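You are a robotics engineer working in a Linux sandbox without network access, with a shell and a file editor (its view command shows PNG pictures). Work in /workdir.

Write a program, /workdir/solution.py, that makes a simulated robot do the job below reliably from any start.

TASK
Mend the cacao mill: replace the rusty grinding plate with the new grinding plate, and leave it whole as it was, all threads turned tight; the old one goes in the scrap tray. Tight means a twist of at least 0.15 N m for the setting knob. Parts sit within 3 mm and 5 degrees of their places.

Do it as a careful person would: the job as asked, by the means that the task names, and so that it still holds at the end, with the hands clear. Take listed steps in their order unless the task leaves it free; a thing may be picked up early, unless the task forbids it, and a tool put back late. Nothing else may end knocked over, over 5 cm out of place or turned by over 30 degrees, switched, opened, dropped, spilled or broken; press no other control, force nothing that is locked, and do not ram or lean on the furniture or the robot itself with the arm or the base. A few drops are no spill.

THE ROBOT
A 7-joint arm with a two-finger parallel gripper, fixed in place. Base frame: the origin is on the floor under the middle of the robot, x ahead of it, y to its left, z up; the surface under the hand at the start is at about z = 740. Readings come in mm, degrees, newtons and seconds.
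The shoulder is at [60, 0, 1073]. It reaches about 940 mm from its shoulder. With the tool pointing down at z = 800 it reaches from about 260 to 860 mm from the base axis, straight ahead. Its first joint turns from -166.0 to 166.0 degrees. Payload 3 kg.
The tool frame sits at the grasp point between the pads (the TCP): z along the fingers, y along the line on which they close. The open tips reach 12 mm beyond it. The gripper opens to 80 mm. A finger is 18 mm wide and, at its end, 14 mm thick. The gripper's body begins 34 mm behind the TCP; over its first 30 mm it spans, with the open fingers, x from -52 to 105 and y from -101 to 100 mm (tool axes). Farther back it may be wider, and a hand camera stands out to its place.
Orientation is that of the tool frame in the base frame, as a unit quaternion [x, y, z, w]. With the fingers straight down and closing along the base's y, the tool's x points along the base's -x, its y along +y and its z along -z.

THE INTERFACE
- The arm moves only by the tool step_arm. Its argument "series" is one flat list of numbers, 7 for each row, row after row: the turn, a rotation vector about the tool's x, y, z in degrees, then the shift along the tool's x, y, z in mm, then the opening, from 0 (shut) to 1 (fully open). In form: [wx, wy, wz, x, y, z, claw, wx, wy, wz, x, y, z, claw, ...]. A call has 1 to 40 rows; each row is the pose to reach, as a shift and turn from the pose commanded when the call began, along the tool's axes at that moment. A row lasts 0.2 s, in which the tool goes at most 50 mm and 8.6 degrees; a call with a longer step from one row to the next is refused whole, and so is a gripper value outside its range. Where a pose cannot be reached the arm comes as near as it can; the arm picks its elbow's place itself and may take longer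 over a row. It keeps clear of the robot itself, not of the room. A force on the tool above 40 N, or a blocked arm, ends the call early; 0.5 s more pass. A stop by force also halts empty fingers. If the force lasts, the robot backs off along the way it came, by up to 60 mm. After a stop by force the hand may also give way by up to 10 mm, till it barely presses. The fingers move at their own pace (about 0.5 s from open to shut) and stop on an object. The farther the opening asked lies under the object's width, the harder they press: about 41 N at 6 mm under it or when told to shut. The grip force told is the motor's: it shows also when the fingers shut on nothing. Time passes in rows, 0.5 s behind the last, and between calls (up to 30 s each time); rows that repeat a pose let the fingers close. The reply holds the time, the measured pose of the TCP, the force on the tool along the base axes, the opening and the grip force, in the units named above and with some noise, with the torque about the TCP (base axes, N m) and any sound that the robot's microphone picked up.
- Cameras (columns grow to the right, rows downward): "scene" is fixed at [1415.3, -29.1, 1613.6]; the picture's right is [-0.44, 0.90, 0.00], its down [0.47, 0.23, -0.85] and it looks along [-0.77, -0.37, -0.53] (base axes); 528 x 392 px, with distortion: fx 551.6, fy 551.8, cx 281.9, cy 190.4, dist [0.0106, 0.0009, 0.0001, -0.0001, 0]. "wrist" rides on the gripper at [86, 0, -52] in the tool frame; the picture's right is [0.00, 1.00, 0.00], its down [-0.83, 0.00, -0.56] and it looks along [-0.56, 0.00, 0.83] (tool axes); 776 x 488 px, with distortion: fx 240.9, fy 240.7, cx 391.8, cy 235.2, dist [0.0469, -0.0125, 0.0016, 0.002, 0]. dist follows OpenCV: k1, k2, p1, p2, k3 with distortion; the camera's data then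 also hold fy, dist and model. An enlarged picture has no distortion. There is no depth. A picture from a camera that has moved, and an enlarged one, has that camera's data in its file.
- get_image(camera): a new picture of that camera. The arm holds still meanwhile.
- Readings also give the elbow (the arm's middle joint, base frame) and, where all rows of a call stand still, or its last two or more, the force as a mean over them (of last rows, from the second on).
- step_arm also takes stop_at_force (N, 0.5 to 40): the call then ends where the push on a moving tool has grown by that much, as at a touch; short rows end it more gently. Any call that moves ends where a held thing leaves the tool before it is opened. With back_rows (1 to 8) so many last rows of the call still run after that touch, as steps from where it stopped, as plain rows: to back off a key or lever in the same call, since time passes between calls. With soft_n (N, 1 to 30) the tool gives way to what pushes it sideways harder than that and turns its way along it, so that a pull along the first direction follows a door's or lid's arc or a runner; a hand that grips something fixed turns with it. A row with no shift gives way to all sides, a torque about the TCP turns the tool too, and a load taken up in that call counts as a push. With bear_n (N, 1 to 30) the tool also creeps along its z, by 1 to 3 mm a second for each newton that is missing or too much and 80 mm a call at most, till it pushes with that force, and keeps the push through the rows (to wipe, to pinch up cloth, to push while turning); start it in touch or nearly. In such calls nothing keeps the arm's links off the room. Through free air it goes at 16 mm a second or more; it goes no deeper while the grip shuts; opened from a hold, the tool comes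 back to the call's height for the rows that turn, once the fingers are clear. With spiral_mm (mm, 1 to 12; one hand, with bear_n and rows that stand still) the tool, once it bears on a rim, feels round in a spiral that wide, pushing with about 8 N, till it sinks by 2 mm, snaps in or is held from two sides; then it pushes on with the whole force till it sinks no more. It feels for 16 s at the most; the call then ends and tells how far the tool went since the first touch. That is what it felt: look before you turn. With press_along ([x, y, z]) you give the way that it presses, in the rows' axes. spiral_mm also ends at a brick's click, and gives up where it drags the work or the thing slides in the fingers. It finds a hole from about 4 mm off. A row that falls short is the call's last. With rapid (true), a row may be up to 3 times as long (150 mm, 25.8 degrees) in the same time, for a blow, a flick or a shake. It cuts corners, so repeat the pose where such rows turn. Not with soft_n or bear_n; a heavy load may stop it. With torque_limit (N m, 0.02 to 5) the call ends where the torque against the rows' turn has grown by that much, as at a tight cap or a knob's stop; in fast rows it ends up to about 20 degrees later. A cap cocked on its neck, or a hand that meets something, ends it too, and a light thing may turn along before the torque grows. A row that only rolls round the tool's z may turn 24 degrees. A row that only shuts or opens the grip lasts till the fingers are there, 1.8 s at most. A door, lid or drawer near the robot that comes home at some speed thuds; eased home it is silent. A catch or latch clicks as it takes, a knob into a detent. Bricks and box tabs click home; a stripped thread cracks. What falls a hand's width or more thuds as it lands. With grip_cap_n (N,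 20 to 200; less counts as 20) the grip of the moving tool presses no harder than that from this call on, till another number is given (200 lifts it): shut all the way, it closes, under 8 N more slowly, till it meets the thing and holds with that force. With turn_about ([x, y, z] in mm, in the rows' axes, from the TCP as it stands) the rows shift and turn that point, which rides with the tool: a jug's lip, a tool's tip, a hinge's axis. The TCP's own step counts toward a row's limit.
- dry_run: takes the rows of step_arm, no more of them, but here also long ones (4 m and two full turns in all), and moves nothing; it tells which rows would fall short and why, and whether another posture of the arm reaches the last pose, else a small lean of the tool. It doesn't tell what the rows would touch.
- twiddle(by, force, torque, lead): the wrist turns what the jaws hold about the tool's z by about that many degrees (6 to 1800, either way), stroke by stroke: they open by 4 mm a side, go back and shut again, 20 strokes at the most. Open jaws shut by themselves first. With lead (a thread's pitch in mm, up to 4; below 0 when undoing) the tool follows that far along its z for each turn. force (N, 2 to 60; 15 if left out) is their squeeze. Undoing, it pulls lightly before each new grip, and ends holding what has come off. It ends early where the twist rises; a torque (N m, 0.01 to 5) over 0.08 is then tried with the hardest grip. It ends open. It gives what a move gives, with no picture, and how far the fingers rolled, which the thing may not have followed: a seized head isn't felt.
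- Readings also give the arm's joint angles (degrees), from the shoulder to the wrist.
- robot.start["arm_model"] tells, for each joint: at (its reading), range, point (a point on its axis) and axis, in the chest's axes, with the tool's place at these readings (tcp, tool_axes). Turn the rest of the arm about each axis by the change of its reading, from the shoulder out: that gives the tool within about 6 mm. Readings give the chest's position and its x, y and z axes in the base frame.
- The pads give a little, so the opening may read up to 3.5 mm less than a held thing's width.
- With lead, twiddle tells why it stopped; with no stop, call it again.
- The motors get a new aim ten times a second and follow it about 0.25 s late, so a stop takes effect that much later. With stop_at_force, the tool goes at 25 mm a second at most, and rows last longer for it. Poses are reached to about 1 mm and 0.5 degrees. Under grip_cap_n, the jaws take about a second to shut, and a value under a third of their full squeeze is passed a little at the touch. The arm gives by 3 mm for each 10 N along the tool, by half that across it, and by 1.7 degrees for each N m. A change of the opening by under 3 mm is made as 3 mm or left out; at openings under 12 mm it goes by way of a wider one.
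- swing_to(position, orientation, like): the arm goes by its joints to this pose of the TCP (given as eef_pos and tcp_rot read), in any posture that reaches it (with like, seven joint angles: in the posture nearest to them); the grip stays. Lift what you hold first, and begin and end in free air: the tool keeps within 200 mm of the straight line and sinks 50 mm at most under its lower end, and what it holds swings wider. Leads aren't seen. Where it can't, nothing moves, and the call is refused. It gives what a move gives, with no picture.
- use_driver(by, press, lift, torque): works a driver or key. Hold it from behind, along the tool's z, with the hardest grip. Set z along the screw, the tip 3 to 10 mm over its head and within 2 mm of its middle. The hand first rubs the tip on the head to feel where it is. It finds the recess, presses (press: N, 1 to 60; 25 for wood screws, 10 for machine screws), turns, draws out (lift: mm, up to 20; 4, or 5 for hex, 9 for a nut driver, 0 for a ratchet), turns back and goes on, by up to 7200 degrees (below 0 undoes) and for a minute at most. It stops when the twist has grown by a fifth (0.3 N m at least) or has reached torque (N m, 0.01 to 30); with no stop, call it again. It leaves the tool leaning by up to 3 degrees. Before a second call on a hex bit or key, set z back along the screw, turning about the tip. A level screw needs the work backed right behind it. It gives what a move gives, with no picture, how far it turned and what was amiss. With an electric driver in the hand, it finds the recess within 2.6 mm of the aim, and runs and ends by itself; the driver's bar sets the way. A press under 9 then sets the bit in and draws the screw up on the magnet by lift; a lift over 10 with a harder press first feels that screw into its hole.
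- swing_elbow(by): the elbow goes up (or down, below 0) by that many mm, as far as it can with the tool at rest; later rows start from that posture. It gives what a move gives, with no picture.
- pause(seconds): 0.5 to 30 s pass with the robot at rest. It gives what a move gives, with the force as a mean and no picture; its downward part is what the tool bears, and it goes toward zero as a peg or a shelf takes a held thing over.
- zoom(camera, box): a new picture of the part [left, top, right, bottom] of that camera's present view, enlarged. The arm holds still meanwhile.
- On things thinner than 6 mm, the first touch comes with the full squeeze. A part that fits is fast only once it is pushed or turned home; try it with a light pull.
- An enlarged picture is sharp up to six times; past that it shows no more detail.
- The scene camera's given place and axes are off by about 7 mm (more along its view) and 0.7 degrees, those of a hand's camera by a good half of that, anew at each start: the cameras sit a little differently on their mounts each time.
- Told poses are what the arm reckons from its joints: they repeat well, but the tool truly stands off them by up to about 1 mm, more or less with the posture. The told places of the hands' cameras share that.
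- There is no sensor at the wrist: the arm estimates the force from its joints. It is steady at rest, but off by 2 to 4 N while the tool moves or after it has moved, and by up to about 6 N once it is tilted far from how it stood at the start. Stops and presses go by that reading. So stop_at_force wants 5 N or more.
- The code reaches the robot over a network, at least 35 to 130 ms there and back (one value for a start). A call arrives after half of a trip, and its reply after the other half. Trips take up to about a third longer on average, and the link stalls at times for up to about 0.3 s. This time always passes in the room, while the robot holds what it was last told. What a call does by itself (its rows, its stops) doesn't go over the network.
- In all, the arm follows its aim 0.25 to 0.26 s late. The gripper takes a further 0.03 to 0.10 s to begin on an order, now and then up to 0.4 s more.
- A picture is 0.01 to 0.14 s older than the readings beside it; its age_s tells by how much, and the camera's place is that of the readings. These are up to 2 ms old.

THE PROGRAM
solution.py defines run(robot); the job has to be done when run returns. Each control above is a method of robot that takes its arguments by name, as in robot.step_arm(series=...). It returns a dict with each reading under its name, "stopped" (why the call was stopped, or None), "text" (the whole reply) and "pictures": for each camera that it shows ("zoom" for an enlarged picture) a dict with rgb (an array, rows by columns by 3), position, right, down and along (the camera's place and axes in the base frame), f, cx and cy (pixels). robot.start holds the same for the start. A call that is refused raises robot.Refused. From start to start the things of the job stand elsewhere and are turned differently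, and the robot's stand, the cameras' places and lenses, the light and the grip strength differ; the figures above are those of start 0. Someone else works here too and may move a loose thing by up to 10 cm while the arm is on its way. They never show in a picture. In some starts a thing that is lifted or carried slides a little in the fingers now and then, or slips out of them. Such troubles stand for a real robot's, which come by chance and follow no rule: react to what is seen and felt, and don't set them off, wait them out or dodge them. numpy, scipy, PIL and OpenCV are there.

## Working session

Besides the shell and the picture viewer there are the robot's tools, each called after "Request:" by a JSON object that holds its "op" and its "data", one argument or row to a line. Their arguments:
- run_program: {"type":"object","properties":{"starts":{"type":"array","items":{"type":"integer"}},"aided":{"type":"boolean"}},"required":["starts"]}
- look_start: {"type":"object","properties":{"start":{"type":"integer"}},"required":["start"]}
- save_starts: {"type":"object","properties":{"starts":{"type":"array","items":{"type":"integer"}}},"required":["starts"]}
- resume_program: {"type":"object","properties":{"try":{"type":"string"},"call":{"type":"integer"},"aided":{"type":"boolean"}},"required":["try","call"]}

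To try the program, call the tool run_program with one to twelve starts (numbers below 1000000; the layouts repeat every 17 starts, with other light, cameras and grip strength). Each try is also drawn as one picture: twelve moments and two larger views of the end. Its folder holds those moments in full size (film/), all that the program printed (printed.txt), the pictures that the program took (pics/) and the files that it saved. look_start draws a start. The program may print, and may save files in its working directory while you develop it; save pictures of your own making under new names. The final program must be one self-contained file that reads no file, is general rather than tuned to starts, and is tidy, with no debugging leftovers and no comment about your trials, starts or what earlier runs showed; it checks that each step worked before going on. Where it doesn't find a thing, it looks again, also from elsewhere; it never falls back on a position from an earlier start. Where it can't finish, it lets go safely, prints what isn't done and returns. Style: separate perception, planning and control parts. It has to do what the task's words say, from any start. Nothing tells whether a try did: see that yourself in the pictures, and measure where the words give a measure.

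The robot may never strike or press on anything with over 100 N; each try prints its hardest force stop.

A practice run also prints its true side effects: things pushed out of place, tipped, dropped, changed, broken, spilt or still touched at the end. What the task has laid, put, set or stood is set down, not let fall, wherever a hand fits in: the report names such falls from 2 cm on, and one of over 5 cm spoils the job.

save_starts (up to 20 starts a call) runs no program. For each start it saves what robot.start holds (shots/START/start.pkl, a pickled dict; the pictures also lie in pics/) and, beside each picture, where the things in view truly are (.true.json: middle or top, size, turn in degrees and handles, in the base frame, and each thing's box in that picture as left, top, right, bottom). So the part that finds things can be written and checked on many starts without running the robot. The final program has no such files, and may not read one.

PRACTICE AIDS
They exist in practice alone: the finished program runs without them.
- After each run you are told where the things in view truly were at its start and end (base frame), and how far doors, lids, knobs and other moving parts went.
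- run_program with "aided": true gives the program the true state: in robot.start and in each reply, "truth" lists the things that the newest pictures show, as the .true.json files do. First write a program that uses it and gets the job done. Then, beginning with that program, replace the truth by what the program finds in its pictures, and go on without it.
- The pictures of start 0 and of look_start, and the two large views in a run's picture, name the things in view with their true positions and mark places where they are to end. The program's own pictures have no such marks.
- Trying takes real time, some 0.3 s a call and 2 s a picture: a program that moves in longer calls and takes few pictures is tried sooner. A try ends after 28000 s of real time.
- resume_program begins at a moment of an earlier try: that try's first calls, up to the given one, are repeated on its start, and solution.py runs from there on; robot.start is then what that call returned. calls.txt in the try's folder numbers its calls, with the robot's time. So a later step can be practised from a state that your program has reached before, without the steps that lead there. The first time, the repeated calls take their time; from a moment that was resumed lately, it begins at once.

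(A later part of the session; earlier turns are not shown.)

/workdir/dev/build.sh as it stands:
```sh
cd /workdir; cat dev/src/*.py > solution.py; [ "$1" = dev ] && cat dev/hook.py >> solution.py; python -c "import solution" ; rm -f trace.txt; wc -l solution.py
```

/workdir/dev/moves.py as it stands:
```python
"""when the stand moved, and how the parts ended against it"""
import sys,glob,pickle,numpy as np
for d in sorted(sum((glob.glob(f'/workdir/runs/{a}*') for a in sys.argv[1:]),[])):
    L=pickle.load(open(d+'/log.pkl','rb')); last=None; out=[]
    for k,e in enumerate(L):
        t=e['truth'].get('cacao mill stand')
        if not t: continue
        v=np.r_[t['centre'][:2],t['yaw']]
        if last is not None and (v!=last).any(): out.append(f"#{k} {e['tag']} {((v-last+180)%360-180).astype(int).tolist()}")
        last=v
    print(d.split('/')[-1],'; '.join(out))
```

```bash
cd /workdir; cat dev/src/50_task.py
```

```text
# =============================================================================================
# The job
# =============================================================================================

class Job:
    """Takes the mill apart and puts it together again, checking each step."""

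    TRIES = 8
    KNOB_TORQUE = 0.3
    TRAY_OPENING = 66.0
    DRAG = 0.7      # how far the tightening knob takes the crank round with it

    def __init__(self, robot):
        self.robot, self.bench, self.arm = robot, Bench(), Arm(robot)
        self.kinematics = Kinematics(robot.start)
        self.planner = Planner(self.kinematics, self.bench)
        self.eyes = Eyes(robot, self.arm, self.bench)
        self.lost = None
        self.steps = [
            ("find the mill, the tray and the new plate", self.survey),
            ("unscrew the setting knob", lambda: self.take_off(KNOB)),
            ("take off the crank", lambda: self.take_off(CRANK)),
            ("take off the runner and hopper", lambda: self.take_off(RUNNER)),
            ("put the rusty plate in the scrap tray", self.scrap),
            ("fit the new plate", lambda: self.put_on(NEW_PLATE)),
            ("fit the runner and hopper", self.fit_runner),
            ("fit the crank", lambda: self.put_on(CRANK)),
            ("screw the setting knob tight", self.screw_on),
            ("see that the rusty plate is still in the tray", self.review),
        ]

    def mend(self):
        while self.steps:
            self.persist(self.steps[0][1])
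            print("Done:", self.steps.pop(0)[0])

    def persist(self, step):
        """Takes a step up again, from what is then seen, after a slip or another setback."""
        for _ in range(self.TRIES):
            try:
                if self.lost:
                    self.find(self.lost)
                    self.lost = None
                return step()
            except Trouble as trouble:
                print("Setback:", trouble)
                if isinstance(trouble, Slipped):
                    self.lost = trouble.part
                    below = Pose.level(trouble.pose.p, trouble.pose.yaw)
                    self.bench.note(self.lost, self.bench.rests(self.lost, below)[0])
                self.back_off()
        raise Trouble("too many setbacks")

    def give_up(self):
        """Sets down what is held and takes the hand clear."""
        for action in (self.park, self.let_go):
            with contextlib.suppress(Trouble, self.robot.Refused):
                if self.arm.held:
                    action()
        with contextlib.suppress(Trouble, self.robot.Refused):
            self.back_off()

    # --- The steps ---

    def survey(self):
        bench, eyes = self.bench, self.eyes
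        eyes.mount = Pose()
        self.sight_mill()
        self.overlook()
        view = eyes.wide()
        mill = spot_mill(view, grid(bench.where[STAND].p, 200, 6))
        if mill is None:
            raise Trouble("the mill is not where it seemed to be")
        self.note_mill(view, mill)
        eyes.cast = view.cast
        eyes.confirm(STAND, slack=12)
        views = self.calibrate()
        self.overlook()
        views.append(eyes.wide())
        self.note_mill(views[-1], bench.where[STAND])
        bench.board = board_edges(views, bench.where[STAND])
        self.find(CRANK)
        bench.crank_turn = bench.where[CRANK].yaw - bench.where[STAND].yaw
        bench.note(RUNNER, bench.seats(RUNNER)[0])
        bench.crank_turn += self.DRAG
        self.find(TRAY)
        self.find(NEW_PLATE)

    def take_off(self, part):
        self.fetch(part)
        self.park()

    def scrap(self):
        arm, bench = self.arm, self.bench
        if self.is_scrapped():
            return
        self.fetch(OLD_PLATE)
        for _ in range(4):
            tray = bench.where[TRAY]
            place = self.planner.tray_place(OLD_PLATE, arm.pose, arm.hold, self.TRAY_OPENING)
            if place is None:
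                self.park()
                raise Trouble("the tray is out of reach with this grip")
            self.carry(place)
            self.keep_track(TRAY, slack=12)
            if apart(tray.p, bench.where[TRAY].p) < 8 and tray.angle_to(bench.where[TRAY]) < 8:
                self.set_down(place.shifted(bench.where[TRAY].p - tray.p), self.TRAY_OPENING)
                break
        if not self.is_scrapped():
            raise Trouble("the rusty plate does not lie in the tray")

    def is_scrapped(self):
        at = self.bench.where.get(OLD_PLATE)
        return at is not None and self.bench.in_tray(at) and at.tilt < 8

    def put_on(self, part):
        bench = self.bench
        if part not in bench.where or not bench.is_seated(part):
            self.fetch(part, bench.seats(part))
            self.release(self.insert(part))
        if not bench.is_seated(part):
            raise Trouble(f"the {part.name} does not sit in its place")

    def fit_runner(self):
        """Puts the runner on, and sees to it that the hopper sits straight on it."""
        arm, bench = self.arm, self.bench
        for attempt in range(8):
            if arm.held or bench.where[RUNNER].tilt > 8:
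                self.put_on(RUNNER)
            hopper, runner = self.sight_hopper(), bench.where[RUNNER]
            leeway = 2.5 if attempt or bench.on_spindle(runner) else 1.5
            if hopper.tilt < 4 and apart(hopper.p, runner.p) < leeway:
                if bench.is_seated(RUNNER):
                    return
                self.put_on(RUNNER)
            elif bench.on_spindle(runner):
                self.take_off(RUNNER)
            else:
                self.straighten(hopper)
        raise Trouble("the hopper sits askew")

    def screw_on(self):
        arm, bench = self.arm, self.bench
        self.fetch(KNOB, bench.seats(KNOB))
        at = self.insert(KNOB)
        arm.jaws(KNOB.opening)
        bench.note(KNOB, at)
        tight = self.turn_knob(1, torque=self.KNOB_TORQUE)
        self.release(bench.where[KNOB])
        if not (tight and bench.is_seated(KNOB)):
            raise Trouble("the setting knob did not screw home")

    def review(self):
        if not self.arm.held:
            self.overlook()
            self.keep_track(TRAY, slack=12)
            self.keep_track(OLD_PLATE)
        self.scrap()
        self.overlook()

    # --- Looking ---

    def sight_mill(self):
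        """Finds the mill roughly: with the fixed camera, or else with the hand looking about."""
        centres = grid(self.bench.level * UP, 1000, 12)
        bearing = self.kinematics.bearing(self.arm.pose.p)
        for swing in (None, 0, 45, -45, 90, -90):
            if swing:
                ahead = np.clip(bearing + swing, -140, 140)
                self.travel(Pose.hand(520 * heading(ahead) + (self.bench.level + 430) * UP, ahead, -20))
            view = self.eyes.scene() if swing is None else self.eyes.wide()
            mill = spot_mill(view, centres)
            if mill:
                return self.note_mill(view, mill)
        raise Trouble("the mill is not in sight")

    def note_mill(self, view, mill):
        """Notes the mill with all its parts, and the leaflet beside it, as one picture shows them."""
        bench = self.bench
        view.cast = colour_cast(view, mill)
        bench.note(STAND, mill)
        crank, _ = best(spot(view, CRANK.marks, grid(mill.p + CRANK.seat * UP, 10, 5), range(0, 360, 5)))
        bench.crank_turn = crank.yaw - mill.yaw if crank else 0.0
        bench.where.pop(RUNNER, None)
        for part in (OLD_PLATE, RUNNER, CRANK, KNOB):
            bench.note(part, bench.seats(part)[0])
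        leaflet = spot_leaflet(view, mill, bench.where.get(LEAFLET))
        if leaflet:
            bench.note(LEAFLET, leaflet)

    def overlook(self):
        """Goes to where the whole board is in sight."""
        leaflet = self.bench.where.get(LEAFLET)
        self.travel(*self.planner.viewpoints(self.bench.where[STAND].p, 430, 1, self.arm.pose,
                                             leans=(-20, -10, 0), facing=leaflet and leaflet.yaw - 90))

    def calibrate(self):
        """Finds how the hand's camera truly sits.  Gives the wide views taken on the way."""
        bench, eyes = self.bench, self.eyes
        close, wide = [], []
        for pose in self.planner.viewpoints(bench.where[STAND].p, 270, 4, self.arm.pose):
            self.travel(pose)
            wide.append(eyes.wide())
            close.append(eyes.close(STAND, bench.where[STAND], 10))
        mount, stand, support = calibrate(close, bench.where[STAND], bench.obstacles(ignore=(STAND,)))
        if support < 0.5:
            raise Trouble("the views of the mill's stand don't agree")
        eyes.mount, bench.level = mount, stand.p[2]
        bench.note(STAND, stand)
        for view in wide:
            view.camera = view.camera @ mount
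        return wide

    def keep_track(self, thing, **options):
        if not self.eyes.confirm(thing, **options):
            self.find(thing)

    def sight_hopper(self):
        """The hopper's pose, from a close look at it and the runner."""
        arm, bench, used = self.arm, self.bench, []
        for attempt in range(3):
            if attempt or apart(arm.pose.p, bench.where[RUNNER].p) > 30:
                rim = bench.where[RUNNER] @ (0, 0, HOPPER.grip_height)
                used += self.planner.viewpoints(rim, 170, 1, arm.pose, used)
                self.travel(used[-1])
            self.keep_track(RUNNER)
            hopper = self.eyes.hopper(bench.where[RUNNER])
            if hopper:
                return hopper
        raise Trouble("the hopper is not on the runner")

    def find(self, thing):
        """Looks for a thing where it was last, then all over the board: from here and elsewhere."""
        bench = self.bench
        everywhere = (bench.where[STAND].p, 560)
        looks = [(*everywhere, None)]
        if thing in bench.where:
            near = (np.r_[bench.where[thing].p[:2], bench.level], 170)
            looks = [(*near, None), (*near, 260), (*near, 260)]
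        used, loaded = [self.arm.pose], self.arm.held is not None
        for centre, radius, distance in looks + [(*everywhere, 430)] * 4:
            if distance:
                used += self.planner.viewpoints(centre, distance + 50 * loaded, 1, self.arm.pose, used,
                                                loaded=loaded)
                self.travel(used[-1])
            if self.eyes.search(thing, centre, radius):
                return
        raise Trouble(f"the {thing.name} is not to be found")

    # --- Moving about ---

    @property
    def hand_yaw(self):
        """The hand's yaw, counted along the last joint's travel."""
        about = self.kinematics.bearing(self.arm.pose.p) - self.arm.joints[6]
        return about + wrap(self.arm.aim.hand_angles[0] - about)

    def travel(self, goal):
        arm = self.arm
        balls = hand_balls(max(arm.opening, arm.claw * arm.FULL_OPENING))
        if arm.held:
            load = np.array(arm.held.balls, float)
            balls = np.vstack([balls, np.c_[arm.hold @ load[:, :3], load[:, 3]]])
        if not arm.follow(self.planner.route(arm.aim, self.hand_yaw, goal, balls) + [goal]):
            raise Trouble(f"the arm did not get through ({arm.stopped or 'it fell short'})")

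    def carry(self, place):
        """Brings the held part over a place."""
        self.travel((place @ self.arm.hold.inverse()).raised(self.bench.headroom(self.arm.held, place)))

    def back_off(self):
        """Takes the hand straight up, clear of the spindle and of what lies on the board."""
        arm, bench = self.arm, self.bench
        if not arm.held:
            arm.jaws(max(arm.opening, 66))
        lowest = (arm.pose @ arm.hold).p[2] if arm.held else arm.pose.p[2] - 15
        near_mill = STAND in bench.where and apart(arm.pose.p, bench.where[STAND].p) < 70
        rise = bench.level + (SPINDLE_TOP + 25 if near_mill else 60) - lowest
        with contextlib.suppress(Slipped):
            arm.line(arm.aim.raised(max(rise, 0)), 8)

    # --- Handling the parts ---

    def fetch(self, part, seats=()):
        """Gets a part into the fingers; with `seats`, in a grip that lets it go onto one."""
        for _ in range(8):
            if self.arm.held:
                return
            at_mill = seats or self.bench.on_spindle(self.bench.where[part])
            grip = self.planner.grip(part, self.arm.pose, seats) if at_mill else None
            if self.approach(part, grip or self.planner.any_grip(part, self.bench.where[part])):
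                self.lift(part)
                if seats and not grip:
                    self.park()
        raise Trouble(f"the {part.name} could not be taken")

    def approach(self, part, grip):
        """Brings the open fingers round a part.  Tells whether it was where it was thought to be."""
        arm, bench = self.arm, self.bench
        above = grip.raised(bench.headroom(part, bench.where[part]))
        arm.claw = part.opening / arm.FULL_OPENING
        self.travel(above)
        for first_look in (True, False):
            before = bench.where[part]
            seen = self.eyes.confirm(part, any_turn=first_look)
            now = bench.where[part]
            if not seen or np.linalg.norm(now.p - before.p) > 5 or now.angle_to(before) > 8:
                arm.line(above)
                if not seen and bench.on_spindle(before):
                    self.keep_track(STAND)
                if not seen:
                    self.find(part)
                return False
            yaw, lean, _ = grip.hand_angles
            middle = (0, 0, part.grip_height)
            grip = Pose.hand(grip.p + now @ middle - before @ middle, yaw + wrap(now.yaw - before.yaw), lean)
            if first_look:
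                arm.line(grip.raised(25))
                if not arm.feel(grip, 3) and arm.pose.p[2] > grip.p[2] + 3:
                    raise Trouble(f"something keeps the fingers from the {part.name}")
            arm.settle(grip)
        return True

    def lift(self, part):
        """Shuts the fingers on a part, unscrews it if need be, and raises it clear."""
        arm, bench = self.arm, self.bench
        at = bench.where[part]
        hold = arm.aim.inverse() @ at
        if part is KNOB and bench.on_spindle(at):
            if not self.turn_knob(-1):
                raise Trouble("the setting knob does not come off")
            at = arm.pose @ hold
        arm.shut()
        if abs(arm.opening - part.width) > 4.5:
            self.lost = part
            raise Trouble(f"the fingers did not get hold of the {part.name}")
        arm.held, arm.hold = part, hold
        del bench.where[part]
        arm.line(arm.aim.raised(bench.headroom(part, at)), 7)
        self.check_hold()

    def check_hold(self):
        """Looks how the part sits in the fingers.  Tells whether that could be seen."""
        hold = self.eyes.held_part()
        self.arm.hold = hold or self.arm.hold
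        return hold is not None

    def turn_knob(self, way, **options):
        """Screws the knob on (1) or off (-1), a turn at a time, centring on it before each."""
        arm, bench = self.arm, self.bench
        yaw = self.kinematics.middle_yaw(bench.where[KNOB].p) + 85 * way
        for _ in range(14):
            arm.jaws(KNOB.opening)
            arm.line(Pose.hand(bench.where[KNOB] @ (0, 0, KNOB.grip_height), self.hand_yaw))
            arm.roll(yaw - self.hand_yaw)
            if not self.eyes.confirm(KNOB):
                self.lost = KNOB
                raise Trouble("the setting knob is out of sight")
            arm.settle(Pose.hand(bench.where[KNOB] @ (0, 0, KNOB.grip_height), yaw))
            before = arm.pose.p[2]
            why = arm.twiddle(by=360 * way, lead=THREAD_PITCH * way, force=30, **options)
            bench.note(KNOB, bench.where[KNOB].raised(arm.pose.p[2] - before))
            if ("torque asked" if way > 0 else "come off") in why:
                return True
        return False

    def straighten(self, hopper):
        """Lifts the hopper off the collar of the parked runner and lowers it onto it squarely."""
        arm, runner = self.arm, self.bench.where[RUNNER]
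        grip = self.planner.any_grip(HOPPER, hopper)
        arm.claw = 1.0
        self.travel(grip.raised(Bench.HOVER))
        if not arm.feel(grip, 3):
            raise Trouble("something keeps the fingers from the hopper")
        arm.jaws(HOPPER.width - 4)
        arm.line(arm.aim.raised(10), 3)
        hopper = self.eyes.hopper(runner.raised(10)) or hopper.raised(10)
        home = Pose.level(runner.p, hopper.yaw) @ hopper.inverse() @ arm.pose
        arm.settle(home.raised(10))
        arm.feel(home.raised(-3))
        arm.jaws(arm.FULL_OPENING)
        arm.line(arm.aim.raised(Bench.HOVER))

    def park(self):
        """Stands the held part on a free spot of the board."""
        arm, taken = self.arm, []
        for _ in range(4):
            taken.append(self.planner.parking(arm.held, arm.pose, arm.hold, taken))
            self.carry(taken[-1])
            if self.eyes.is_bare(arm.held, taken[-1]):
                return self.set_down(taken[-1])
        raise Trouble(f"no free place for the {arm.held.name}")

    def set_down(self, place, opening=None):
        """Lowers the held part till it touches, and lets go."""
        arm = self.arm
        seen = self.check_hold()
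        hand = place @ arm.hold.inverse()
        arm.line(hand.raised(10 if seen else 35))
        if arm.feel(hand.raised(-16)) or arm.pose.p[2] - hand.p[2] > (6 if seen else 30):
            raise Trouble(f"the {arm.held.name} did not touch down where it should")
        self.release(place, opening)

    def let_go(self):
        """Lowers the held part onto whatever is under it."""
        self.arm.feel(self.arm.aim.raised(self.bench.level - 20 - self.arm.pose.p[2]), 4)
        self.arm.jaws(self.arm.held.opening)

    def release(self, place, opening=None):
        """Lets go of the part that stands at `place`, rises, and looks at it."""
        arm, bench = self.arm, self.bench
        part = arm.held or KNOB
        arm.jaws(opening or part.opening - 4)
        bench.note(part, place)
        arm.line(arm.aim.raised(bench.headroom(part, place)))
        self.lost = part
        self.keep_track(part, any_turn=True)
        self.lost = None

    def insert(self, part):
        """Threads the held part onto the spindle, down to its seat.  Gives its pose there."""
        arm, bench = self.arm, self.bench
        stop, leeway = (KNOB_THREAD, 4.5) if part is KNOB else (0, 2)
        for twist in (0, 0, 4, -4):
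            seat = self.aim_at_spindle(part).nudged((0, 0, stop, 0, 0, twist))
            hand = seat @ arm.hold.inverse()
            arm.settle(hand.raised(bench.level + SPINDLE_TOP + 3 - seat.p[2]))
            arm.feel(hand.raised(-5), 2.5)
            for _ in range(3):
                if arm.pose.p[2] - hand.p[2] > leeway:
                    arm.spiral(3)
            if arm.pose.p[2] - hand.p[2] <= leeway:
                return seat
            self.back_off()
        self.park()
        raise Trouble(f"the {part.name} does not go onto its seat")

    def aim_at_spindle(self, part):
        """Brings the held part over the spindle and looks at both.  Gives the seat to go for."""
        arm, bench = self.arm, self.bench
        seat, stand = self.planner.seat(part, arm.pose, arm.hold), bench.where[STAND]
        for attempt in range(4):
            if seat is None:
                break
            self.carry(seat)
            if attempt == 0:
                self.keep_track(STAND)
            if apart(stand.p, bench.where[STAND].p) < 1.0 and stand.angle_to(bench.where[STAND]) < 1.0:
                bench.note(STAND, stand)
            if not self.check_hold():
                break
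            seat = self.planner.seat(part, arm.pose, arm.hold)
            hand = seat and seat @ arm.hold.inverse()
            if hand and apart(hand.p, arm.pose.p) < 8 and hand.angle_to(arm.pose) < 6:
                return seat
        self.park()
        raise Trouble(f"the {part.name} needs a new grip")


def run(robot):
    job = Job(robot)
    try:
        job.mend()
    except (Trouble, robot.Refused) as trouble:
        print("Stopped:", trouble)
        job.give_up()
        print("Not done:", "; ".join(name for name, _ in job.steps))
```

```bash
cd /workdir; sh dev/build.sh dev; cat dev/hook.py; cat dev/brief.py; cat dev/inject.py
```

```text
1812 solution.py


# ---- development hook: logs only ----
import pickle, time, traceback, sys
np.set_printoptions(suppress=True, precision=1, linewidth=200)
TN = {KNOB: 'setting knob', CRANK: 'mill crank', RUNNER: 'mill runner', OLD_PLATE: 'rusty grinding plate', NEW_PLATE: 'grinding plate', TRAY: 'scrap tray', STAND: 'cacao mill stand'}
TN[HOPPER] = 'copper hopper'
TC = {HOPPER: (0, 0, 36), KNOB: (0, 0, 12), CRANK: (39.5, 0, 23), RUNNER: (0, 0, 37.5), OLD_PLATE: (0, 0, 8), NEW_PLATE: (0, 0, 8), TRAY: (0, 0, 10), STAND: (0, 0, 78)}
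_T = {}; _t = [0]; _LOG = []; _sup = [0]; _job = []; _F = open('trace.txt', 'w')
def _p(*a): print('%6.1f' % _t[0], *a, file=_F, flush=True)
def _err(th, P):
    t = _T.get(TN.get(th))
    if P is None: return 'NONE' + (' true %s yaw %s tilt %s' % (t['centre'], t['yaw'], t['tilt']) if t else '')
    if not t: return '%s yaw %.0f tilt %.0f' % (P.p, P.yaw, P.tilt)
    return 'err %s yaw %.1f tilt %.0f/%.0f' % (P @ TC[th] - t['centre'], wrap(P.yaw - t['yaw'], th.symmetry or 1e-9), P.tilt, t['tilt'])
def _wrap(cls, name, after=None, before=None):
    f = getattr(cls, name)
    def g(s, *a, **k):
        if before: before(s, *a, **k)
        r = f(s, *a, **k)
        if after: after(s, r, *a, **k)
        return r
    setattr(cls, name, g)
def _read(s, rep):
    _t[0] = rep['t']
    for t in rep.get('truth', []): _T[t['name']] = t
    extra = [l for l in rep.get('text', '').split('\n') if any(w in l for w in ('sound', 'heard', 'leant', 'blocked', 'thud', 'crack'))]
    if (rep['stopped'] and 'as much as was asked' not in rep['stopped'] and 'it sank' not in rep['stopped'] and 'come off' not in rep['stopped'] and 'torque asked' not in rep['stopped']) or extra: _p('   !!', rep['stopped'], extra, rep['eef_pos'], rep['ft_force'], rep['joint angles'])
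_wrap(Arm, 'read', before=_read)
def _view(s, r, picture, **k):
    pic = dict(picture); pic['rgb'] = cv2.imencode('.png', pic['rgb'][:, :, ::-1])[1]
    _LOG.append(dict(tag='t%.0f' % _t[0], pic=pic, truth=dict(_T), p=s.arm.pose.p, R=s.arm.pose.R, opening=s.arm.opening, mount=(s.mount.p, s.mount.R), cast=s.cast,
                     where={t.name: (P.p, P.R) for t, P in s.bench.where.items()}, held=s.arm.held and (s.arm.held.name, s.arm.hold.p, s.arm.hold.R), board=s.bench.board, level=s.bench.level))
_wrap(Eyes, 'view', _view)
_wrap(Fit, '__init__', lambda s, r, *a, **k: _sup.append(s.support))
def _s(): m = max(_sup); _sup[:] = [0]; return 'sup %.2f #%d' % (m, len(_LOG) - 1)
_wrap(Eyes, 'measure', lambda s, r, th, *a, **k: _p('  measure', th.name, _err(th, r), _s()), lambda *a, **k: _s())
_wrap(Eyes, 'held_part', lambda s, r: _p('  held', s.arm.held.name, _err(s.arm.held, r and s.arm.pose @ r), r and ('slid', r @ (0, 0, 15) - s.arm.hold @ (0, 0, 15), round(r.angle_to(s.arm.hold), 1)), _s()), lambda *a, **k: _s())
_wrap(Eyes, 'is_bare', lambda s, r, *a: r or _p('  NOT BARE', _s()))
_wrap(Arm, 'twiddle', lambda s, r, **k: _p('  twiddle', k['by'], r, s.pose.p, s.force, s.joints.round()))
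_wrap(Arm, 'spiral', lambda s, r, *a: _p('  spiral', s.pose.p, s.stopped))
_wrap(Arm, 'shut', lambda s, r: _p('  shut', s.opening, s.force))
_wrap(Arm, 'feel', lambda s, r, g, *a: _p('  feel', r, s.pose.p - g.p, s.force))
_wrap(Job, 'travel', lambda s, r, g: _p('  at', s.arm.pose.p, s.arm.pose.hand_angles.round(), 'q', s.arm.joints.round(), 'gap %d' % s.planner.arm_gaps(s.arm.joints[None])[0]))
_wrap(Job, 'calibrate', lambda s, r: _p('calibrated', s.eyes.mount.p, Rotation.from_matrix(s.eyes.mount.R).as_rotvec(degrees=True), _err(STAND, s.bench.where[STAND]), s.bench.level, _sup[-1]))
_wrap(Job, 'note_mill', lambda s, r, v, m: _p('mill', m.p, round(m.yaw), 'crank', round(s.bench.crank_turn), 'leaflet', LEAFLET in s.bench.where and (s.bench.where[LEAFLET].p, round(s.bench.where[LEAFLET].yaw)), np.array(v.cast) * 100))
for _n in ('find', 'fetch', 'insert', 'park', 'back_off'): _wrap(Job, _n, before=lambda s, *a, _n=_n, **k: _p(_n.upper(), getattr(a[0], 'name', '') if a else ''))
_wrap(Trouble, '__init__', lambda s, r, *a: _p('TROUBLE', a))
INJECT = {}
_BY = {t.name: t for t in (*TN, LEAFLET)}
_follow = Arm.follow
def _dropping(s, poses, **o):
    """lets the held part fall on the way, as a test of the recovery"""
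    drops = INJECT.get('drops', []); caller = sys._getframe(1).f_code.co_name; poses = list(poses)
    if drops and s.held and s.held.name == drops[0][0] and caller == 'travel':
        name, skip, radius = drops[0]; axis = _job[0].bench.where[STAND].p
        d = [apart((P @ s.hold).p, axis) for P in poses]
        hit = [k for k in range(len(d)) if (d[k] >= radius if d[0] < d[-1] else d[k] <= radius)]
        if skip: drops[0] = (name, skip - 1, radius)
        elif hit:
            drops.pop(0); part, hold = s.held, s.hold; k = hit[0]
            if k: _follow(s, poses[:k])
            goal = poses[k]
            if k and abs(d[k] - d[k - 1]) > 1: goal = s.between(poses[k - 1], poses[k], (radius - d[k - 1]) / (d[k] - d[k - 1]))
            _follow(s, [goal] * 2); s.held = None; s.claw = min(1, part.opening / 80); _follow(s, [goal] * 5)
            _p('DROPPED', name, (s.pose @ hold).p - axis); s.claw = 0; _follow(s, [s.aim] * 3)
            raise Slipped(part, s.pose @ hold)
    return _follow(s, poses, **o)
Arm.follow = _dropping
_init = Job.__init__
def _restore(s, robot):
    now = robot.start; e = INJECT.get('entry')
    if e: robot.start = dict(INJECT['start']); robot.start['pictures'] = {'wrist': dict(INJECT['start']['pictures']['wrist'], rgb=np.zeros((488, 776, 3), np.uint8))}
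    _init(s, robot); _job.append(s)
    if e:
        if 'eef_pos' not in now: now = robot.pause(seconds=0.5)
        s.arm.read(now); s.arm.aim = s.arm.pose; s.arm.claw = 0 if e['held'] else s.arm.opening / 80
        b = s.bench; b.where = {_BY[n]: Pose(*P) for n, P in e['where'].items()}; b.board, b.level, b.crank_turn = e['board'], e['level'], INJECT['crank_turn']
        s.eyes.mount, s.eyes.cast = Pose(*e['mount']), e['cast']
        if e['held']: s.arm.held, s.arm.hold = _BY[e['held'][0]], Pose(*e['held'][1:])
        s.lost = _BY.get(INJECT.get('lost')); s.steps = s.steps[INJECT['steps'][0]:INJECT['steps'][1]]
Job.__init__ = _restore
_run = run
def run(robot):
    class R:
        Refused = robot.Refused; start = robot.start
        def __getattr__(s, n):
            def f(**k):
                r = getattr(robot, n)(**k)
                for t in r.get('truth', []): _T[t['name']] = t
                return r
            return f
    try: _run(R())
    except Exception: traceback.print_exc(file=sys.stdout)
    _p('END', time.process_time()); pickle.dump(_LOG, open('log.pkl', 'wb'))
"""condensed trace: only what is out of the ordinary"""
import sys,re,glob
for d in sorted(sum((glob.glob(f'/workdir/runs/{a}*') for a in sys.argv[1:]),[])):
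    print('==',d.split('/')[-1]); gaps=[]; sups={}; tw=0
    for l in open(d+'/trace.txt'):
        l=l.rstrip()
        m=re.search(r'gap (-?\d+)',l)
        if m:
            gaps.append(int(m[1]))
            if int(m[1])>30: continue
        m=re.search(r'(measure|held) (.*?) (err \[(.*?)\] yaw (\S+)|\[).* sup (\S+)',l)
        if m and 'NONE' not in l:
            sups[m[2]]=min(sups.get(m[2],1),float(m[6]))
            sl=re.search(r'array\(\[(.*?)\]\), (\S+)\)',l)
            big=m[4] and (max(abs(float(x)) for x in m[4].split())>2.8 or abs(float(m[5]))>2)
            if sl and (max(abs(float(x)) for x in sl[1].split(','))>2.5 or float(sl[2])>3): big=True
            if not big: continue
        if 'twiddle' in l: tw+=1; continue
        if re.search(r'feel True|  shut|FETCH|PARK|FIND (crank|scrap|new)',l) and '!!' not in l and not ('FIND' in l and float(l.split()[0])>100): continue
        m=re.search(r'feel False \[(.*?)\]',l)
        if m and (14<float(m[1].split()[2])<18.5 or 3<float(m[1].split()[2])<7): continue
        if ' mill [' in l or 'INSERT' in l or 'END' in l or ('measure' in l and float(l.split()[0])<60 and ('scrap' in l or 'stand err' in l)): continue
        l=l.replace('; the commanded pose is now the measured one','').replace('stopped in row 10: it sank and bears again, or is held from two sides','sank')
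        print(l[:200])
    print('  min gap',min(gaps,default=0),'twiddles',tw,'min sup',' '.join(f'{k[:5]} {v}' for k,v in sups.items()))
"""dev build with a logged state and test drops:  inject.py "dict(run=..., entry=..., steps=(a,b), lost=..., drops=[(name, skip, radius)])" """
import sys,os,pickle,glob,base64,numpy as np
os.system('sh /workdir/dev/build.sh dev'); c=eval(sys.argv[1])
if 'run' in c:
    d=glob.glob(f"/workdir/runs/{c['run']}*")[0]; L=pickle.load(open(d+'/log.pkl','rb')); e=L[c['entry']]
    st=pickle.load(open(f"/workdir/shots/{d.split('start')[-1]}/start.pkl",'rb')); w=dict(st['pictures']['wrist']); w.pop('rgb'); st['pictures']={'wrist':w}; st.pop('truth',0)
    f=next(x for x in L if x['board'] is not None and x['held'] is None and 'new plate' in x['where'])['where']
    yaw=lambda R:np.degrees(np.arctan2(R[1,0],R[0,0]))
    c.update(entry={k:v for k,v in e.items() if k not in('pic','truth')},start=st,crank_turn=yaw(f['crank'][1])-yaw(f["mill's stand"][1])+0.7)
open('/workdir/solution.py','a').write("import base64\nINJECT.update(pickle.loads(base64.b64decode(%r)))\n"%base64.b64encode(pickle.dumps(c)))
```

Request:
{"op": "run_program", "data": {
  "starts": [113,114,115,116,118],
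  "aided": true
}}

```text
start 113: the program ran to its end; ended at 1124 s after 440 calls; force stops 0; side effects: none; picture: runs/021_start113/film.png
truly, at the start (base frame, mm): grinding plate middle [469.0, -568.0, 760.0], turned -136.0 degrees; mill runner middle [705.0, -467.0, 851.0], turned 180.0 degrees; copper hopper middle [705.0, -467.0, 850.0], turned 180.0 degrees; mill crank middle [665.0, -467.0, 898.0], turned -180.0 degrees; setting knob middle [705.0, -467.0, 905.0], turned -180.0 degrees; rusty grinding plate middle [705.0, -467.0, 806.0], turned 180.0 degrees; scrap top [425.0, -427.0, 756.0], turned -180.0 degrees; scrap tray middle [425.0, -427.0, 762.0], turned -180.0 degrees
truly, at the end (base frame, mm): grinding plate middle [703.0, -468.0, 806.0], turned -90.0 degrees; mill runner middle [704.0, -467.0, 851.0], turned -179.0 degrees; copper hopper middle [704.0, -467.0, 850.0], turned -179.0 degrees; mill crank middle [665.0, -466.0, 899.0], turned 179.0 degrees; setting knob middle [704.0, -467.0, 904.0], turned -61.0 degrees; rusty grinding plate middle [424.0, -445.0, 764.0], turned 40.0 degrees; scrap top [425.0, -427.0, 756.0], turned -180.0 degrees; cacao mill stand middle [704.0, -467.0, 830.0], turned -180.0 degrees; cacao mill work board middle [705.0, -427.0, 746.0], turned -180.0 degrees; scrap tray middle [425.0, -427.0, 762.0], turned -180.0 degrees
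Done: find the mill, the tray and the new plate
Setback: the setting knob slipped out of the fingers
Done: unscrew the setting knob
Done: take off the crank
Done: take off the runner and hopper
Done: put the rusty plate in the scrap tray
Done: fit the new plate
Done: fit the runner and hopper
Done: fit the crank
Done: screw the setting knob tight
Done: see that the rusty plate is still in the tray

start 114: the program ran to its end; ended at 823 s after 394 calls; force stops 0; side effects: none; picture: runs/021_start114/film.png
truly, at the start (base frame, mm): grinding plate middle [136.0, 629.0, 760.0], turned 111.0 degrees; mill runner middle [8.0, 723.0, 851.0], turned -45.0 degrees; copper hopper middle [8.0, 723.0, 850.0], turned -45.0 degrees; mill crank middle [37.0, 694.0, 898.0], turned -45.0 degrees; setting knob middle [8.0, 723.0, 905.0], turned -45.0 degrees; rusty grinding plate middle [8.0, 723.0, 806.0], turned -45.0 degrees; scrap top [178.0, 496.0, 756.0], turned -45.0 degrees
truly, at the end (base frame, mm): grinding plate middle [8.0, 723.0, 806.0], turned 135.0 degrees; mill runner middle [8.0, 722.0, 851.0], turned -45.0 degrees; copper hopper middle [8.0, 722.0, 850.0], turned -44.0 degrees; mill crank middle [35.0, 694.0, 899.0], turned -47.0 degrees; setting knob middle [9.0, 723.0, 904.0], turned -44.0 degrees; rusty grinding plate middle [168.0, 508.0, 764.0], turned -90.0 degrees; scrap top [178.0, 497.0, 756.0], turned -45.0 degrees; cacao mill stand middle [9.0, 723.0, 830.0], turned -45.0 degrees; cacao mill work board middle [-20.0, 694.0, 746.0], turned -45.0 degrees
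Done: find the mill, the tray and the new plate
Done: unscrew the setting knob
Done: take off the crank
Done: take off the runner and hopper
Done: put the rusty plate in the scrap tray
Done: fit the new plate
Done: fit the runner and hopper
Done: fit the crank
Done: screw the setting knob tight
Done: see that the rusty plate is still in the tray

start 115: the program ran to its end; ended at 806 s after 359 calls; force stops 0; side effects: none; picture: runs/021_start115/film.png
truly, at the start (base frame, mm): grinding plate middle [438.0, -428.0, 760.0], turned -122.0 degrees; mill runner middle [605.0, -467.0, 851.0], turned -180.0 degrees; copper hopper middle [605.0, -467.0, 850.0], turned -180.0 degrees; mill crank middle [565.0, -467.0, 898.0], turned -180.0 degrees; setting knob middle [605.0, -467.0, 905.0], turned -180.0 degrees; rusty grinding plate middle [605.0, -467.0, 806.0], turned -180.0 degrees; scrap top [415.0, -580.0, 756.0], turned -151.0 degrees
truly, at the end (base frame, mm): grinding plate middle [606.0, -466.0, 806.0], turned 0.0 degrees; mill runner middle [605.0, -466.0, 851.0], turned 180.0 degrees; copper hopper middle [604.0, -467.0, 850.0], turned 180.0 degrees; mill crank middle [566.0, -465.0, 899.0], turned 178.0 degrees; setting knob middle [605.0, -467.0, 904.0], turned -150.0 degrees; rusty grinding plate middle [430.0, -572.0, 764.0], turned -170.0 degrees; scrap top [415.0, -580.0, 756.0], turned -151.0 degrees; cacao mill stand middle [605.0, -467.0, 830.0], turned -180.0 degrees; cacao mill work board middle [605.0, -427.0, 746.0], turned -180.0 degrees; scrap tray middle [415.0, -580.0, 762.0], turned -151.0 degrees
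Done: find the mill, the tray and the new plate
Done: unscrew the setting knob
Done: take off the crank
Done: take off the runner and hopper
Done: put the rusty plate in the scrap tray
Done: fit the new plate
Done: fit the runner and hopper
Done: fit the crank
Done: screw the setting knob tight
Done: see that the rusty plate is still in the tray

start 116: the program ran to its end; ended at 823 s after 358 calls; force stops 0; side effects: none; picture: runs/021_start116/film.png
truly, at the start (base frame, mm): grinding plate middle [766.0, -83.0, 757.0], turned 50.0 degrees; mill runner middle [758.0, 98.0, 851.0], turned -135.0 degrees; copper hopper middle [758.0, 98.0, 850.0], turned -135.0 degrees; mill crank middle [730.0, 69.0, 898.0], turned -135.0 degrees; setting knob middle [758.0, 98.0, 905.0], turned -135.0 degrees; rusty grinding plate middle [758.0, 98.0, 806.0], turned -135.0 degrees; scrap top [532.0, -72.0, 756.0], turned -135.0 degrees; scrap tray middle [532.0, -72.0, 762.0], turned -135.0 degrees
truly, at the end (base frame, mm): grinding plate middle [758.0, 97.0, 806.0], turned -45.0 degrees; mill runner middle [758.0, 97.0, 851.0], turned -135.0 degrees; copper hopper middle [757.0, 96.0, 850.0], turned -136.0 degrees; mill crank middle [729.0, 70.0, 899.0], turned -138.0 degrees; setting knob middle [758.0, 98.0, 904.0], turned -109.0 degrees; rusty grinding plate middle [543.0, -62.0, 764.0], turned 180.0 degrees; scrap top [532.0, -72.0, 756.0], turned -135.0 degrees; cacao mill stand middle [758.0, 98.0, 830.0], turned -135.0 degrees; cacao mill work board middle [730.0, 126.0, 746.0], turned -135.0 degrees; leaflet middle [884.0, -184.0, 873.0], turned -131.0 degrees
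Done: find the mill, the tray and the new plate
Done: unscrew the setting knob
Done: take off the crank
Done: take off the runner and hopper
Done: put the rusty plate in the scrap tray
Done: fit the new plate
Done: fit the runner and hopper
Done: fit the crank
Done: screw the setting knob tight
Done: see that the rusty plate is still in the tray

start 118: the program ran to its end; ended at 820 s after 364 calls; force stops 0; side effects: none; picture: runs/021_start118/film.png
truly, at the start (base frame, mm): grinding plate middle [783.0, -74.0, 760.0], turned -179.0 degrees; mill runner middle [829.0, 98.0, 851.0], turned -135.0 degrees; copper hopper middle [829.0, 98.0, 850.0], turned -135.0 degrees; mill crank middle [800.0, 69.0, 898.0], turned -135.0 degrees; setting knob middle [829.0, 98.0, 905.0], turned -135.0 degrees; rusty grinding plate middle [829.0, 98.0, 806.0], turned -135.0 degrees; scrap top [602.0, -72.0, 756.0], turned -135.0 degrees
truly, at the end (base frame, mm): grinding plate middle [829.0, 97.0, 806.0], turned -135.0 degrees; mill runner middle [829.0, 98.0, 851.0], turned -134.0 degrees; copper hopper middle [829.0, 97.0, 850.0], turned -134.0 degrees; mill crank middle [802.0, 70.0, 899.0], turned -136.0 degrees; setting knob middle [829.0, 97.0, 904.0], turned -93.0 degrees; rusty grinding plate middle [615.0, -62.0, 764.0], turned -170.0 degrees; scrap top [603.0, -72.0, 756.0], turned -135.0 degrees; cacao mill stand middle [829.0, 97.0, 830.0], turned -135.0 degrees; cacao mill work board middle [801.0, 126.0, 746.0], turned -135.0 degrees; leaflet middle [977.0, -164.0, 873.0], turned -123.0 degrees; scrap tray middle [603.0, -72.0, 762.0], turned -135.0 degrees
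Done: find the mill, the tray and the new plate
Done: unscrew the setting knob
Done: take off the crank
Done: take off the runner and hopper
Done: put the rusty plate in the scrap tray
Done: fit the new plate
Done: fit the runner and hopper
Done: fit the crank
Done: screw the setting knob tight
Done: see that the rusty plate is still in the tray
```

```bash
cd /workdir; python dev/brief.py 021; python dev/moves.py 021
```

```text
== 021_start113
  32.6 calibrated [-3.1 -1.5  4.2] [0.1 0.  0.1] err [-1.5 -0.7 -0.8] yaw -0.0 tilt 0/0 751.2354021643996 0.5947799848074057
 292.1    !! stopped in row 4: the held thing left the tool [] [704.6, -467.2, 951.7] [-1.0, -1.2, -0.6] [-42.9, 61.1, 16.7, 41.9, -15.0, 78.4, -185.5]
 292.1 TROUBLE ('the setting knob slipped out of the fingers',)
 292.1 BACK_OFF
 294.9 FIND setting knob
 632.3   feel False [ 0.1 -0.1 19.3] [-1.2  0.4  1.1]
 641.4   measure crank err [-1.5 -1.4  3.2] yaw -0.1 tilt 1/5 sup 0.75 #42
 824.0   held runner err [-1.7 -0.2 -0.1] yaw -0.1 tilt 0/1 ('slid', array([ 1.3, -0. ,  3.3]), 0.0) sup 0.73 #72
 830.5   feel False [-0.6  0.3 84. ] [-1.  -1.1 -1.3]
 839.4   spiral [ 702.5 -466.6  896.5] sank
 884.2   spiral [ 707.2 -466.4  888.9] sank
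 887.4   measure crank err [-1.9 -0.5  2.9] yaw 0.1 tilt 2/5 sup 0.76 #81
  min gap 70 twiddles 20 min sup mill' 0.48 crank 0.64 scrap 0.56 new p 0.71 setti 0.6 runne 0.62 rusty 0.72 hoppe 0.87
== 021_start114
  28.6 calibrated [ 3.7  2.2 -1. ] [-0.3  0.2  0.1] err [ 2.1  0.7 -0. ] yaw 0.2 tilt 0/0 751.9589863718683 0.7021616426414988
 467.4   feel False [-1.1 -0.6 12.1] [-1.6 -1.8 -1.8]
 481.9   spiral [  9.3 722.8 814.7] sank
 517.7   feel False [-0.2 -0.3 83.5] [-0.3 -1.7 -1.4]
 526.2   spiral [ 10.6 723.3 891.9] sank
 569.3   spiral [  6.7 723.6 889.5] sank
 579.0   measure setting knob NONE true [-117.0, 665.0, 764.0] yaw -180.0 tilt 0 sup 0.00 #70
 580.1 FIND setting knob
 580.1   measure setting knob NONE true [-117.0, 665.0, 764.0] yaw -180.0 tilt 0 sup 0.37 #72
 580.1   measure setting knob NONE true [-117.0, 665.0, 764.0] yaw -180.0 tilt 0 sup 0.09 #73
 580.1   measure setting knob NONE true [-117.0, 665.0, 764.0] yaw -180.0 tilt 0 sup 0.10 #74
 580.1   measure setting knob NONE true [-117.0, 665.0, 764.0] yaw -180.0 tilt 0 sup 0.07 #75
 821.5   measure rusty plate err [ 2.9  2.6 -0.2] yaw 0.3 tilt 0/0 sup 0.75 #92
  min gap 50 twiddles 14 min sup mill' 0.69 crank 0.63 scrap 0.55 new p 0.73 setti 0.61 runne 0.67 rusty 0.75 hoppe 0.9
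== 021_start115
  34.6 calibrated [-0.3  0.1  0.4] [-0.4 -0.1  0.4] err [ 0.   0.1 -0.1] yaw -0.3 tilt 0/0 751.9492632821925 0.6716811605885332
  41.7   measure crank err [-0.5  1.   3.3] yaw 0.4 tilt 2/2 sup 0.66 #12
 316.8   measure crank err [-1.  -0.7  2.9] yaw -0.0 tilt 3/5 sup 0.80 #30
 543.4   held crank err [-0.3  0.5  0.7] yaw 0.1 tilt 1/0 ('slid', array([ 3.3,  0. , -1.5]), 0.0) sup 0.80 #66
 565.8   spiral [ 607.8 -466.1  889.2] sank
  min gap 47 twiddles 14 min sup mill' 0.65 crank 0.64 scrap 0.59 new p 0.78 setti 0.64 runne 0.68 rusty 0.79 hoppe 0.9
== 021_start116
  31.8 calibrated [-1.5 -0.6 -7. ] [-0.2  0.2 -0. ] err [-0.7 -0.1  0.4] yaw 0.0 tilt 0/0 752.381062136844 0.6656114090422689
 433.8   measure new plate NONE true [755.0, -138.0, 748.0] yaw 16.0 tilt 0 sup 0.12 #49
 435.8 FIND new plate
 466.8   held new plate err [0.3 0.9 1.2] yaw -0.4 tilt 0/0 ('slid', array([-1.5,  0. ,  1.8]), 3.4) sup 0.91 #56
 529.0   feel False [ 0.2  0.1 21.3] [-1.   0.1 -1.7]
 533.3   spiral [757.   99.  892.2] sank
 577.2   spiral [758.6  98.7 889.3] sank
  min gap 69 twiddles 14 min sup mill' 0.47 crank 0.7 scrap 0.59 new p 0.75 setti 0.66 runne 0.75 rusty 0.77 hoppe 0.86
== 021_start118
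  33.1 calibrated [ 1.9 -0.1  2.3] [ 0.4 -0.  -0.3] err [ 0.2 -0.4  0.4] yaw 0.2 tilt 0/0 752.367863924735 0.6539657889615722
 509.7   feel False [ 0.7  0.1 83.7] [ 0.3  0.8 -4.5]
 518.6   spiral [830.   97.5 892.5] sank
 564.2   spiral [831.5 100.1 889.3] sank
  min gap 86 twiddles 14 min sup mill' 0.52 crank 0.66 scrap 0.56 new p 0.81 setti 0.63 runne 0.65 rusty 0.75 hoppe 0.91
021_start113 #26 t244 [0, 0, 0]; #33 t364 [0, 0, 0]; #36 t525 [0, 0, 1]; #89 t982 [-1, 0, -1]
021_start114 #22 t184 [1, 0, 0]; #23 t217 [-1, 0, 0]; #53 t486 [0, -1, 0]; #61 t530 [1, 1, 0]
021_start115 
021_start116 
021_start118 #61 t523 [0, -1, 0]; #69 t567 [0, 1, 0]; #76 t634 [0, -1, 0]; #77 t665 [0, 1, 0]; #78 t696 [0, -1, 0]
```

View /workdir/runs/021_start116/film.png

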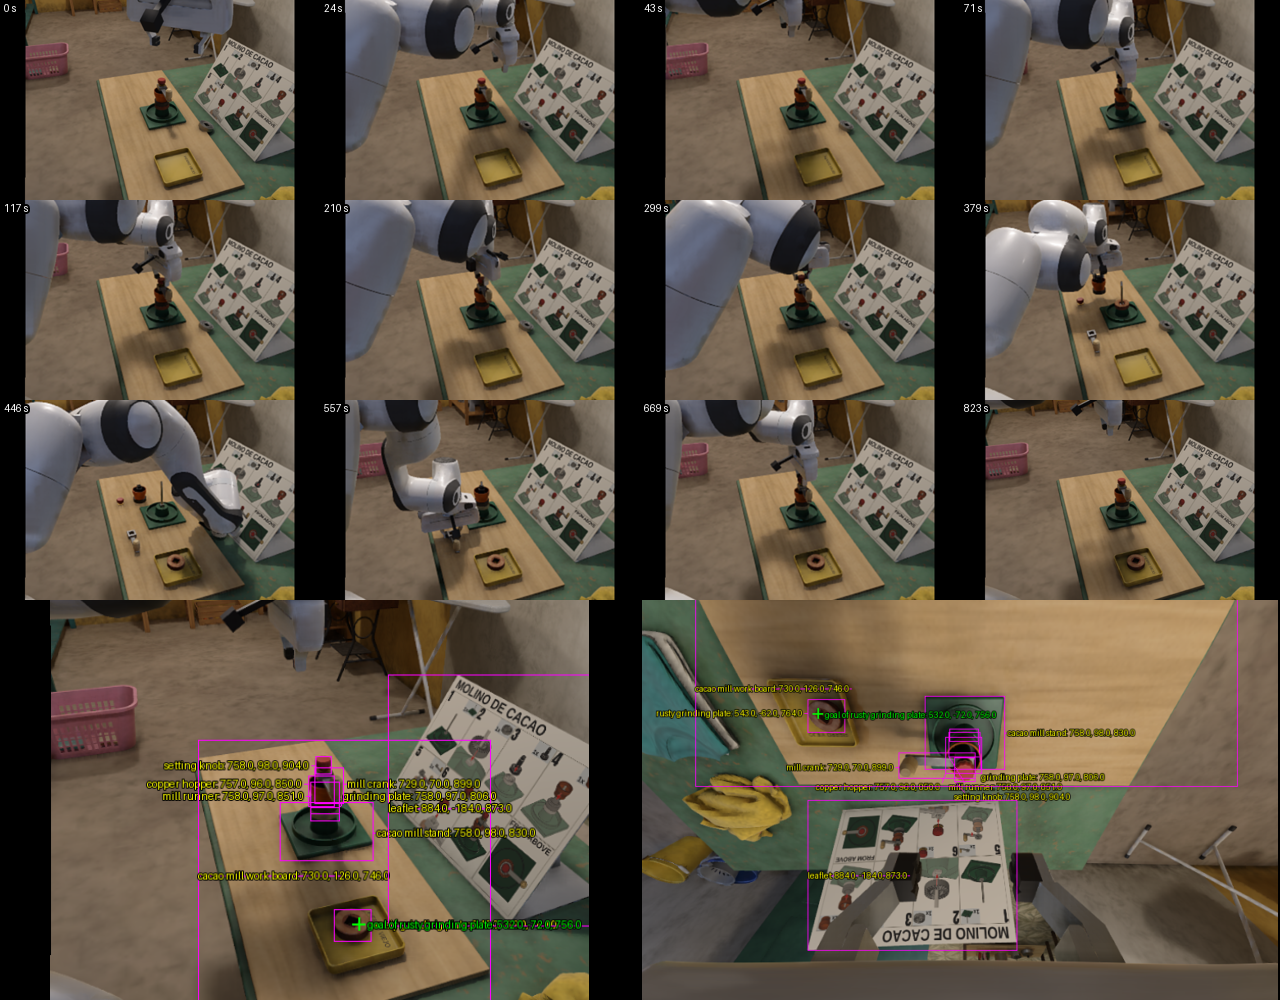

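```bash
cd /workdir; for f in runs/*/trace.txt; do grep -H -B2 -A1 "left the tool" $f | cut -c1-210; done | sed 's/runs\///; s/\/trace.txt//' | head -80
```

```text
016_start22- 392.3   measure runner err [-0.3 -1.2  1.2] yaw 0.1 tilt 0/0 sup 0.80 #38
016_start22- 397.3   shut 16.0 [ 1.  -0.4 -0.1]
016_start22: 401.3    !! stopped in row 17: the held thing left the tool; the commanded pose is now the measured one [] [516.5, 653.5, 997.1] [-1.0, -0.3, 0.7] [47.5, 48.7, 10.9, 58.6, -2.4, 65.5
016_start22- 401.3 TROUBLE ('the runner slipped out of the fingers',)
017_start9- 346.5   held crank err [ 0.4 -0.1  1.5] yaw 0.1 tilt 4/5 ('slid', array([-0.3,  0. , -0.3]), 0.0) sup 0.77 #32
017_start9- 346.5 PARK 
017_start9: 350.1    !! stopped in row 14: the held thing left the tool; the commanded pose is now the measured one [] [633.5, 172.8, 822.1] [1.3, 0.6, 1.7] [11.7, 31.6, 5.6, 113.0, -8.6, 39.7, -
017_start9- 350.1 TROUBLE ('the crank slipped out of the fingers',)
018_start110- 289.0   held setting knob err [ 0.3  0.7 -0.4] yaw 0.0 tilt 0/0 ('slid', array([0.8, 0. , 0.3]), 0.0) sup 0.76 #45
018_start110- 289.0 PARK 
018_start110: 292.1    !! stopped in row 12: the held thing left the tool; the commanded pose is now the measured one [] [-12.1, 710.5, 818.0] [0.9, 0.3, -1.6] [65.0, 57.2, 40.8, 82.9, -41.6, 55.
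018_start110- 292.1 TROUBLE ('the setting knob slipped out of the fingers',)
--
018_start110- 378.0   measure runner err [ 0.  -0.4 -0.1] yaw 0.1 tilt 0/0 sup 0.81 #63
018_start110- 384.6   shut 15.9 [ 0.5  1.6 -0.3]
018_start110: 386.7    !! stopped in row 9: the held thing left the tool; the commanded pose is now the measured one [] [148.5, 650.3, 945.2] [0.4, 1.1, -0.6] [53.0, 30.4, 33.4, 100.8, -19.9, 54.
018_start110- 386.7 TROUBLE ('the runner slipped out of the fingers',)
--
018_start110- 444.6   shut 55.7 [ 2.7  1.8 -0.9]
018_start110- 449.0   held rusty plate err [ 0.1  0.1 -0.5] yaw -0.1 tilt 0/0 ('slid', array([-0.1,  0. , -0.3]), 0.0) sup 0.84 #74
018_start110: 452.9    !! stopped in row 14: the held thing left the tool; the commanded pose is now the measured one ['heard: thud'] [287.1, 462.2, 873.7] [0.5, 0.7, -2.2] [61.9, 25.7, 13.6, 115
018_start110- 452.9 TROUBLE ('the rusty plate slipped out of the fingers',)
--
018_start110- 549.1   held runner err [ 0.3 -1.  -0.6] yaw -0.6 tilt 0/0 ('slid', array([0.6, 0. , 0.2]), 0.0) sup 0.82 #91
018_start110- 549.1 INSERT runner
018_start110: 550.9    !! stopped in row 4: the held thing left the tool; the commanded pose is now the measured one [] [-65.2, 733.3, 897.3] [0.7, 1.1, -0.3] [78.5, 50.6, 30.8, 74.3, -26.9, 62.1
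018_start110- 550.9 TROUBLE ('the runner slipped out of the fingers',)
021_start113- 289.4   twiddle -360 it has come off its thread and is still held [ 705.1 -467.7  926.8] [-0.9 -1.1 -1.1] [ -43.   62.   17.   44.  -15.   76. -185.]
021_start113- 290.8   shut 26.5 [-1.  -1.1 -1.1]
021_start113: 292.1    !! stopped in row 4: the held thing left the tool; the commanded pose is now the measured one [] [704.6, -467.2, 951.7] [-1.0, -1.2, -0.6] [-42.9, 61.1, 16.7, 41.9, -15.0, 
021_start113- 292.1 TROUBLE ('the setting knob slipped out of the fingers',)
```

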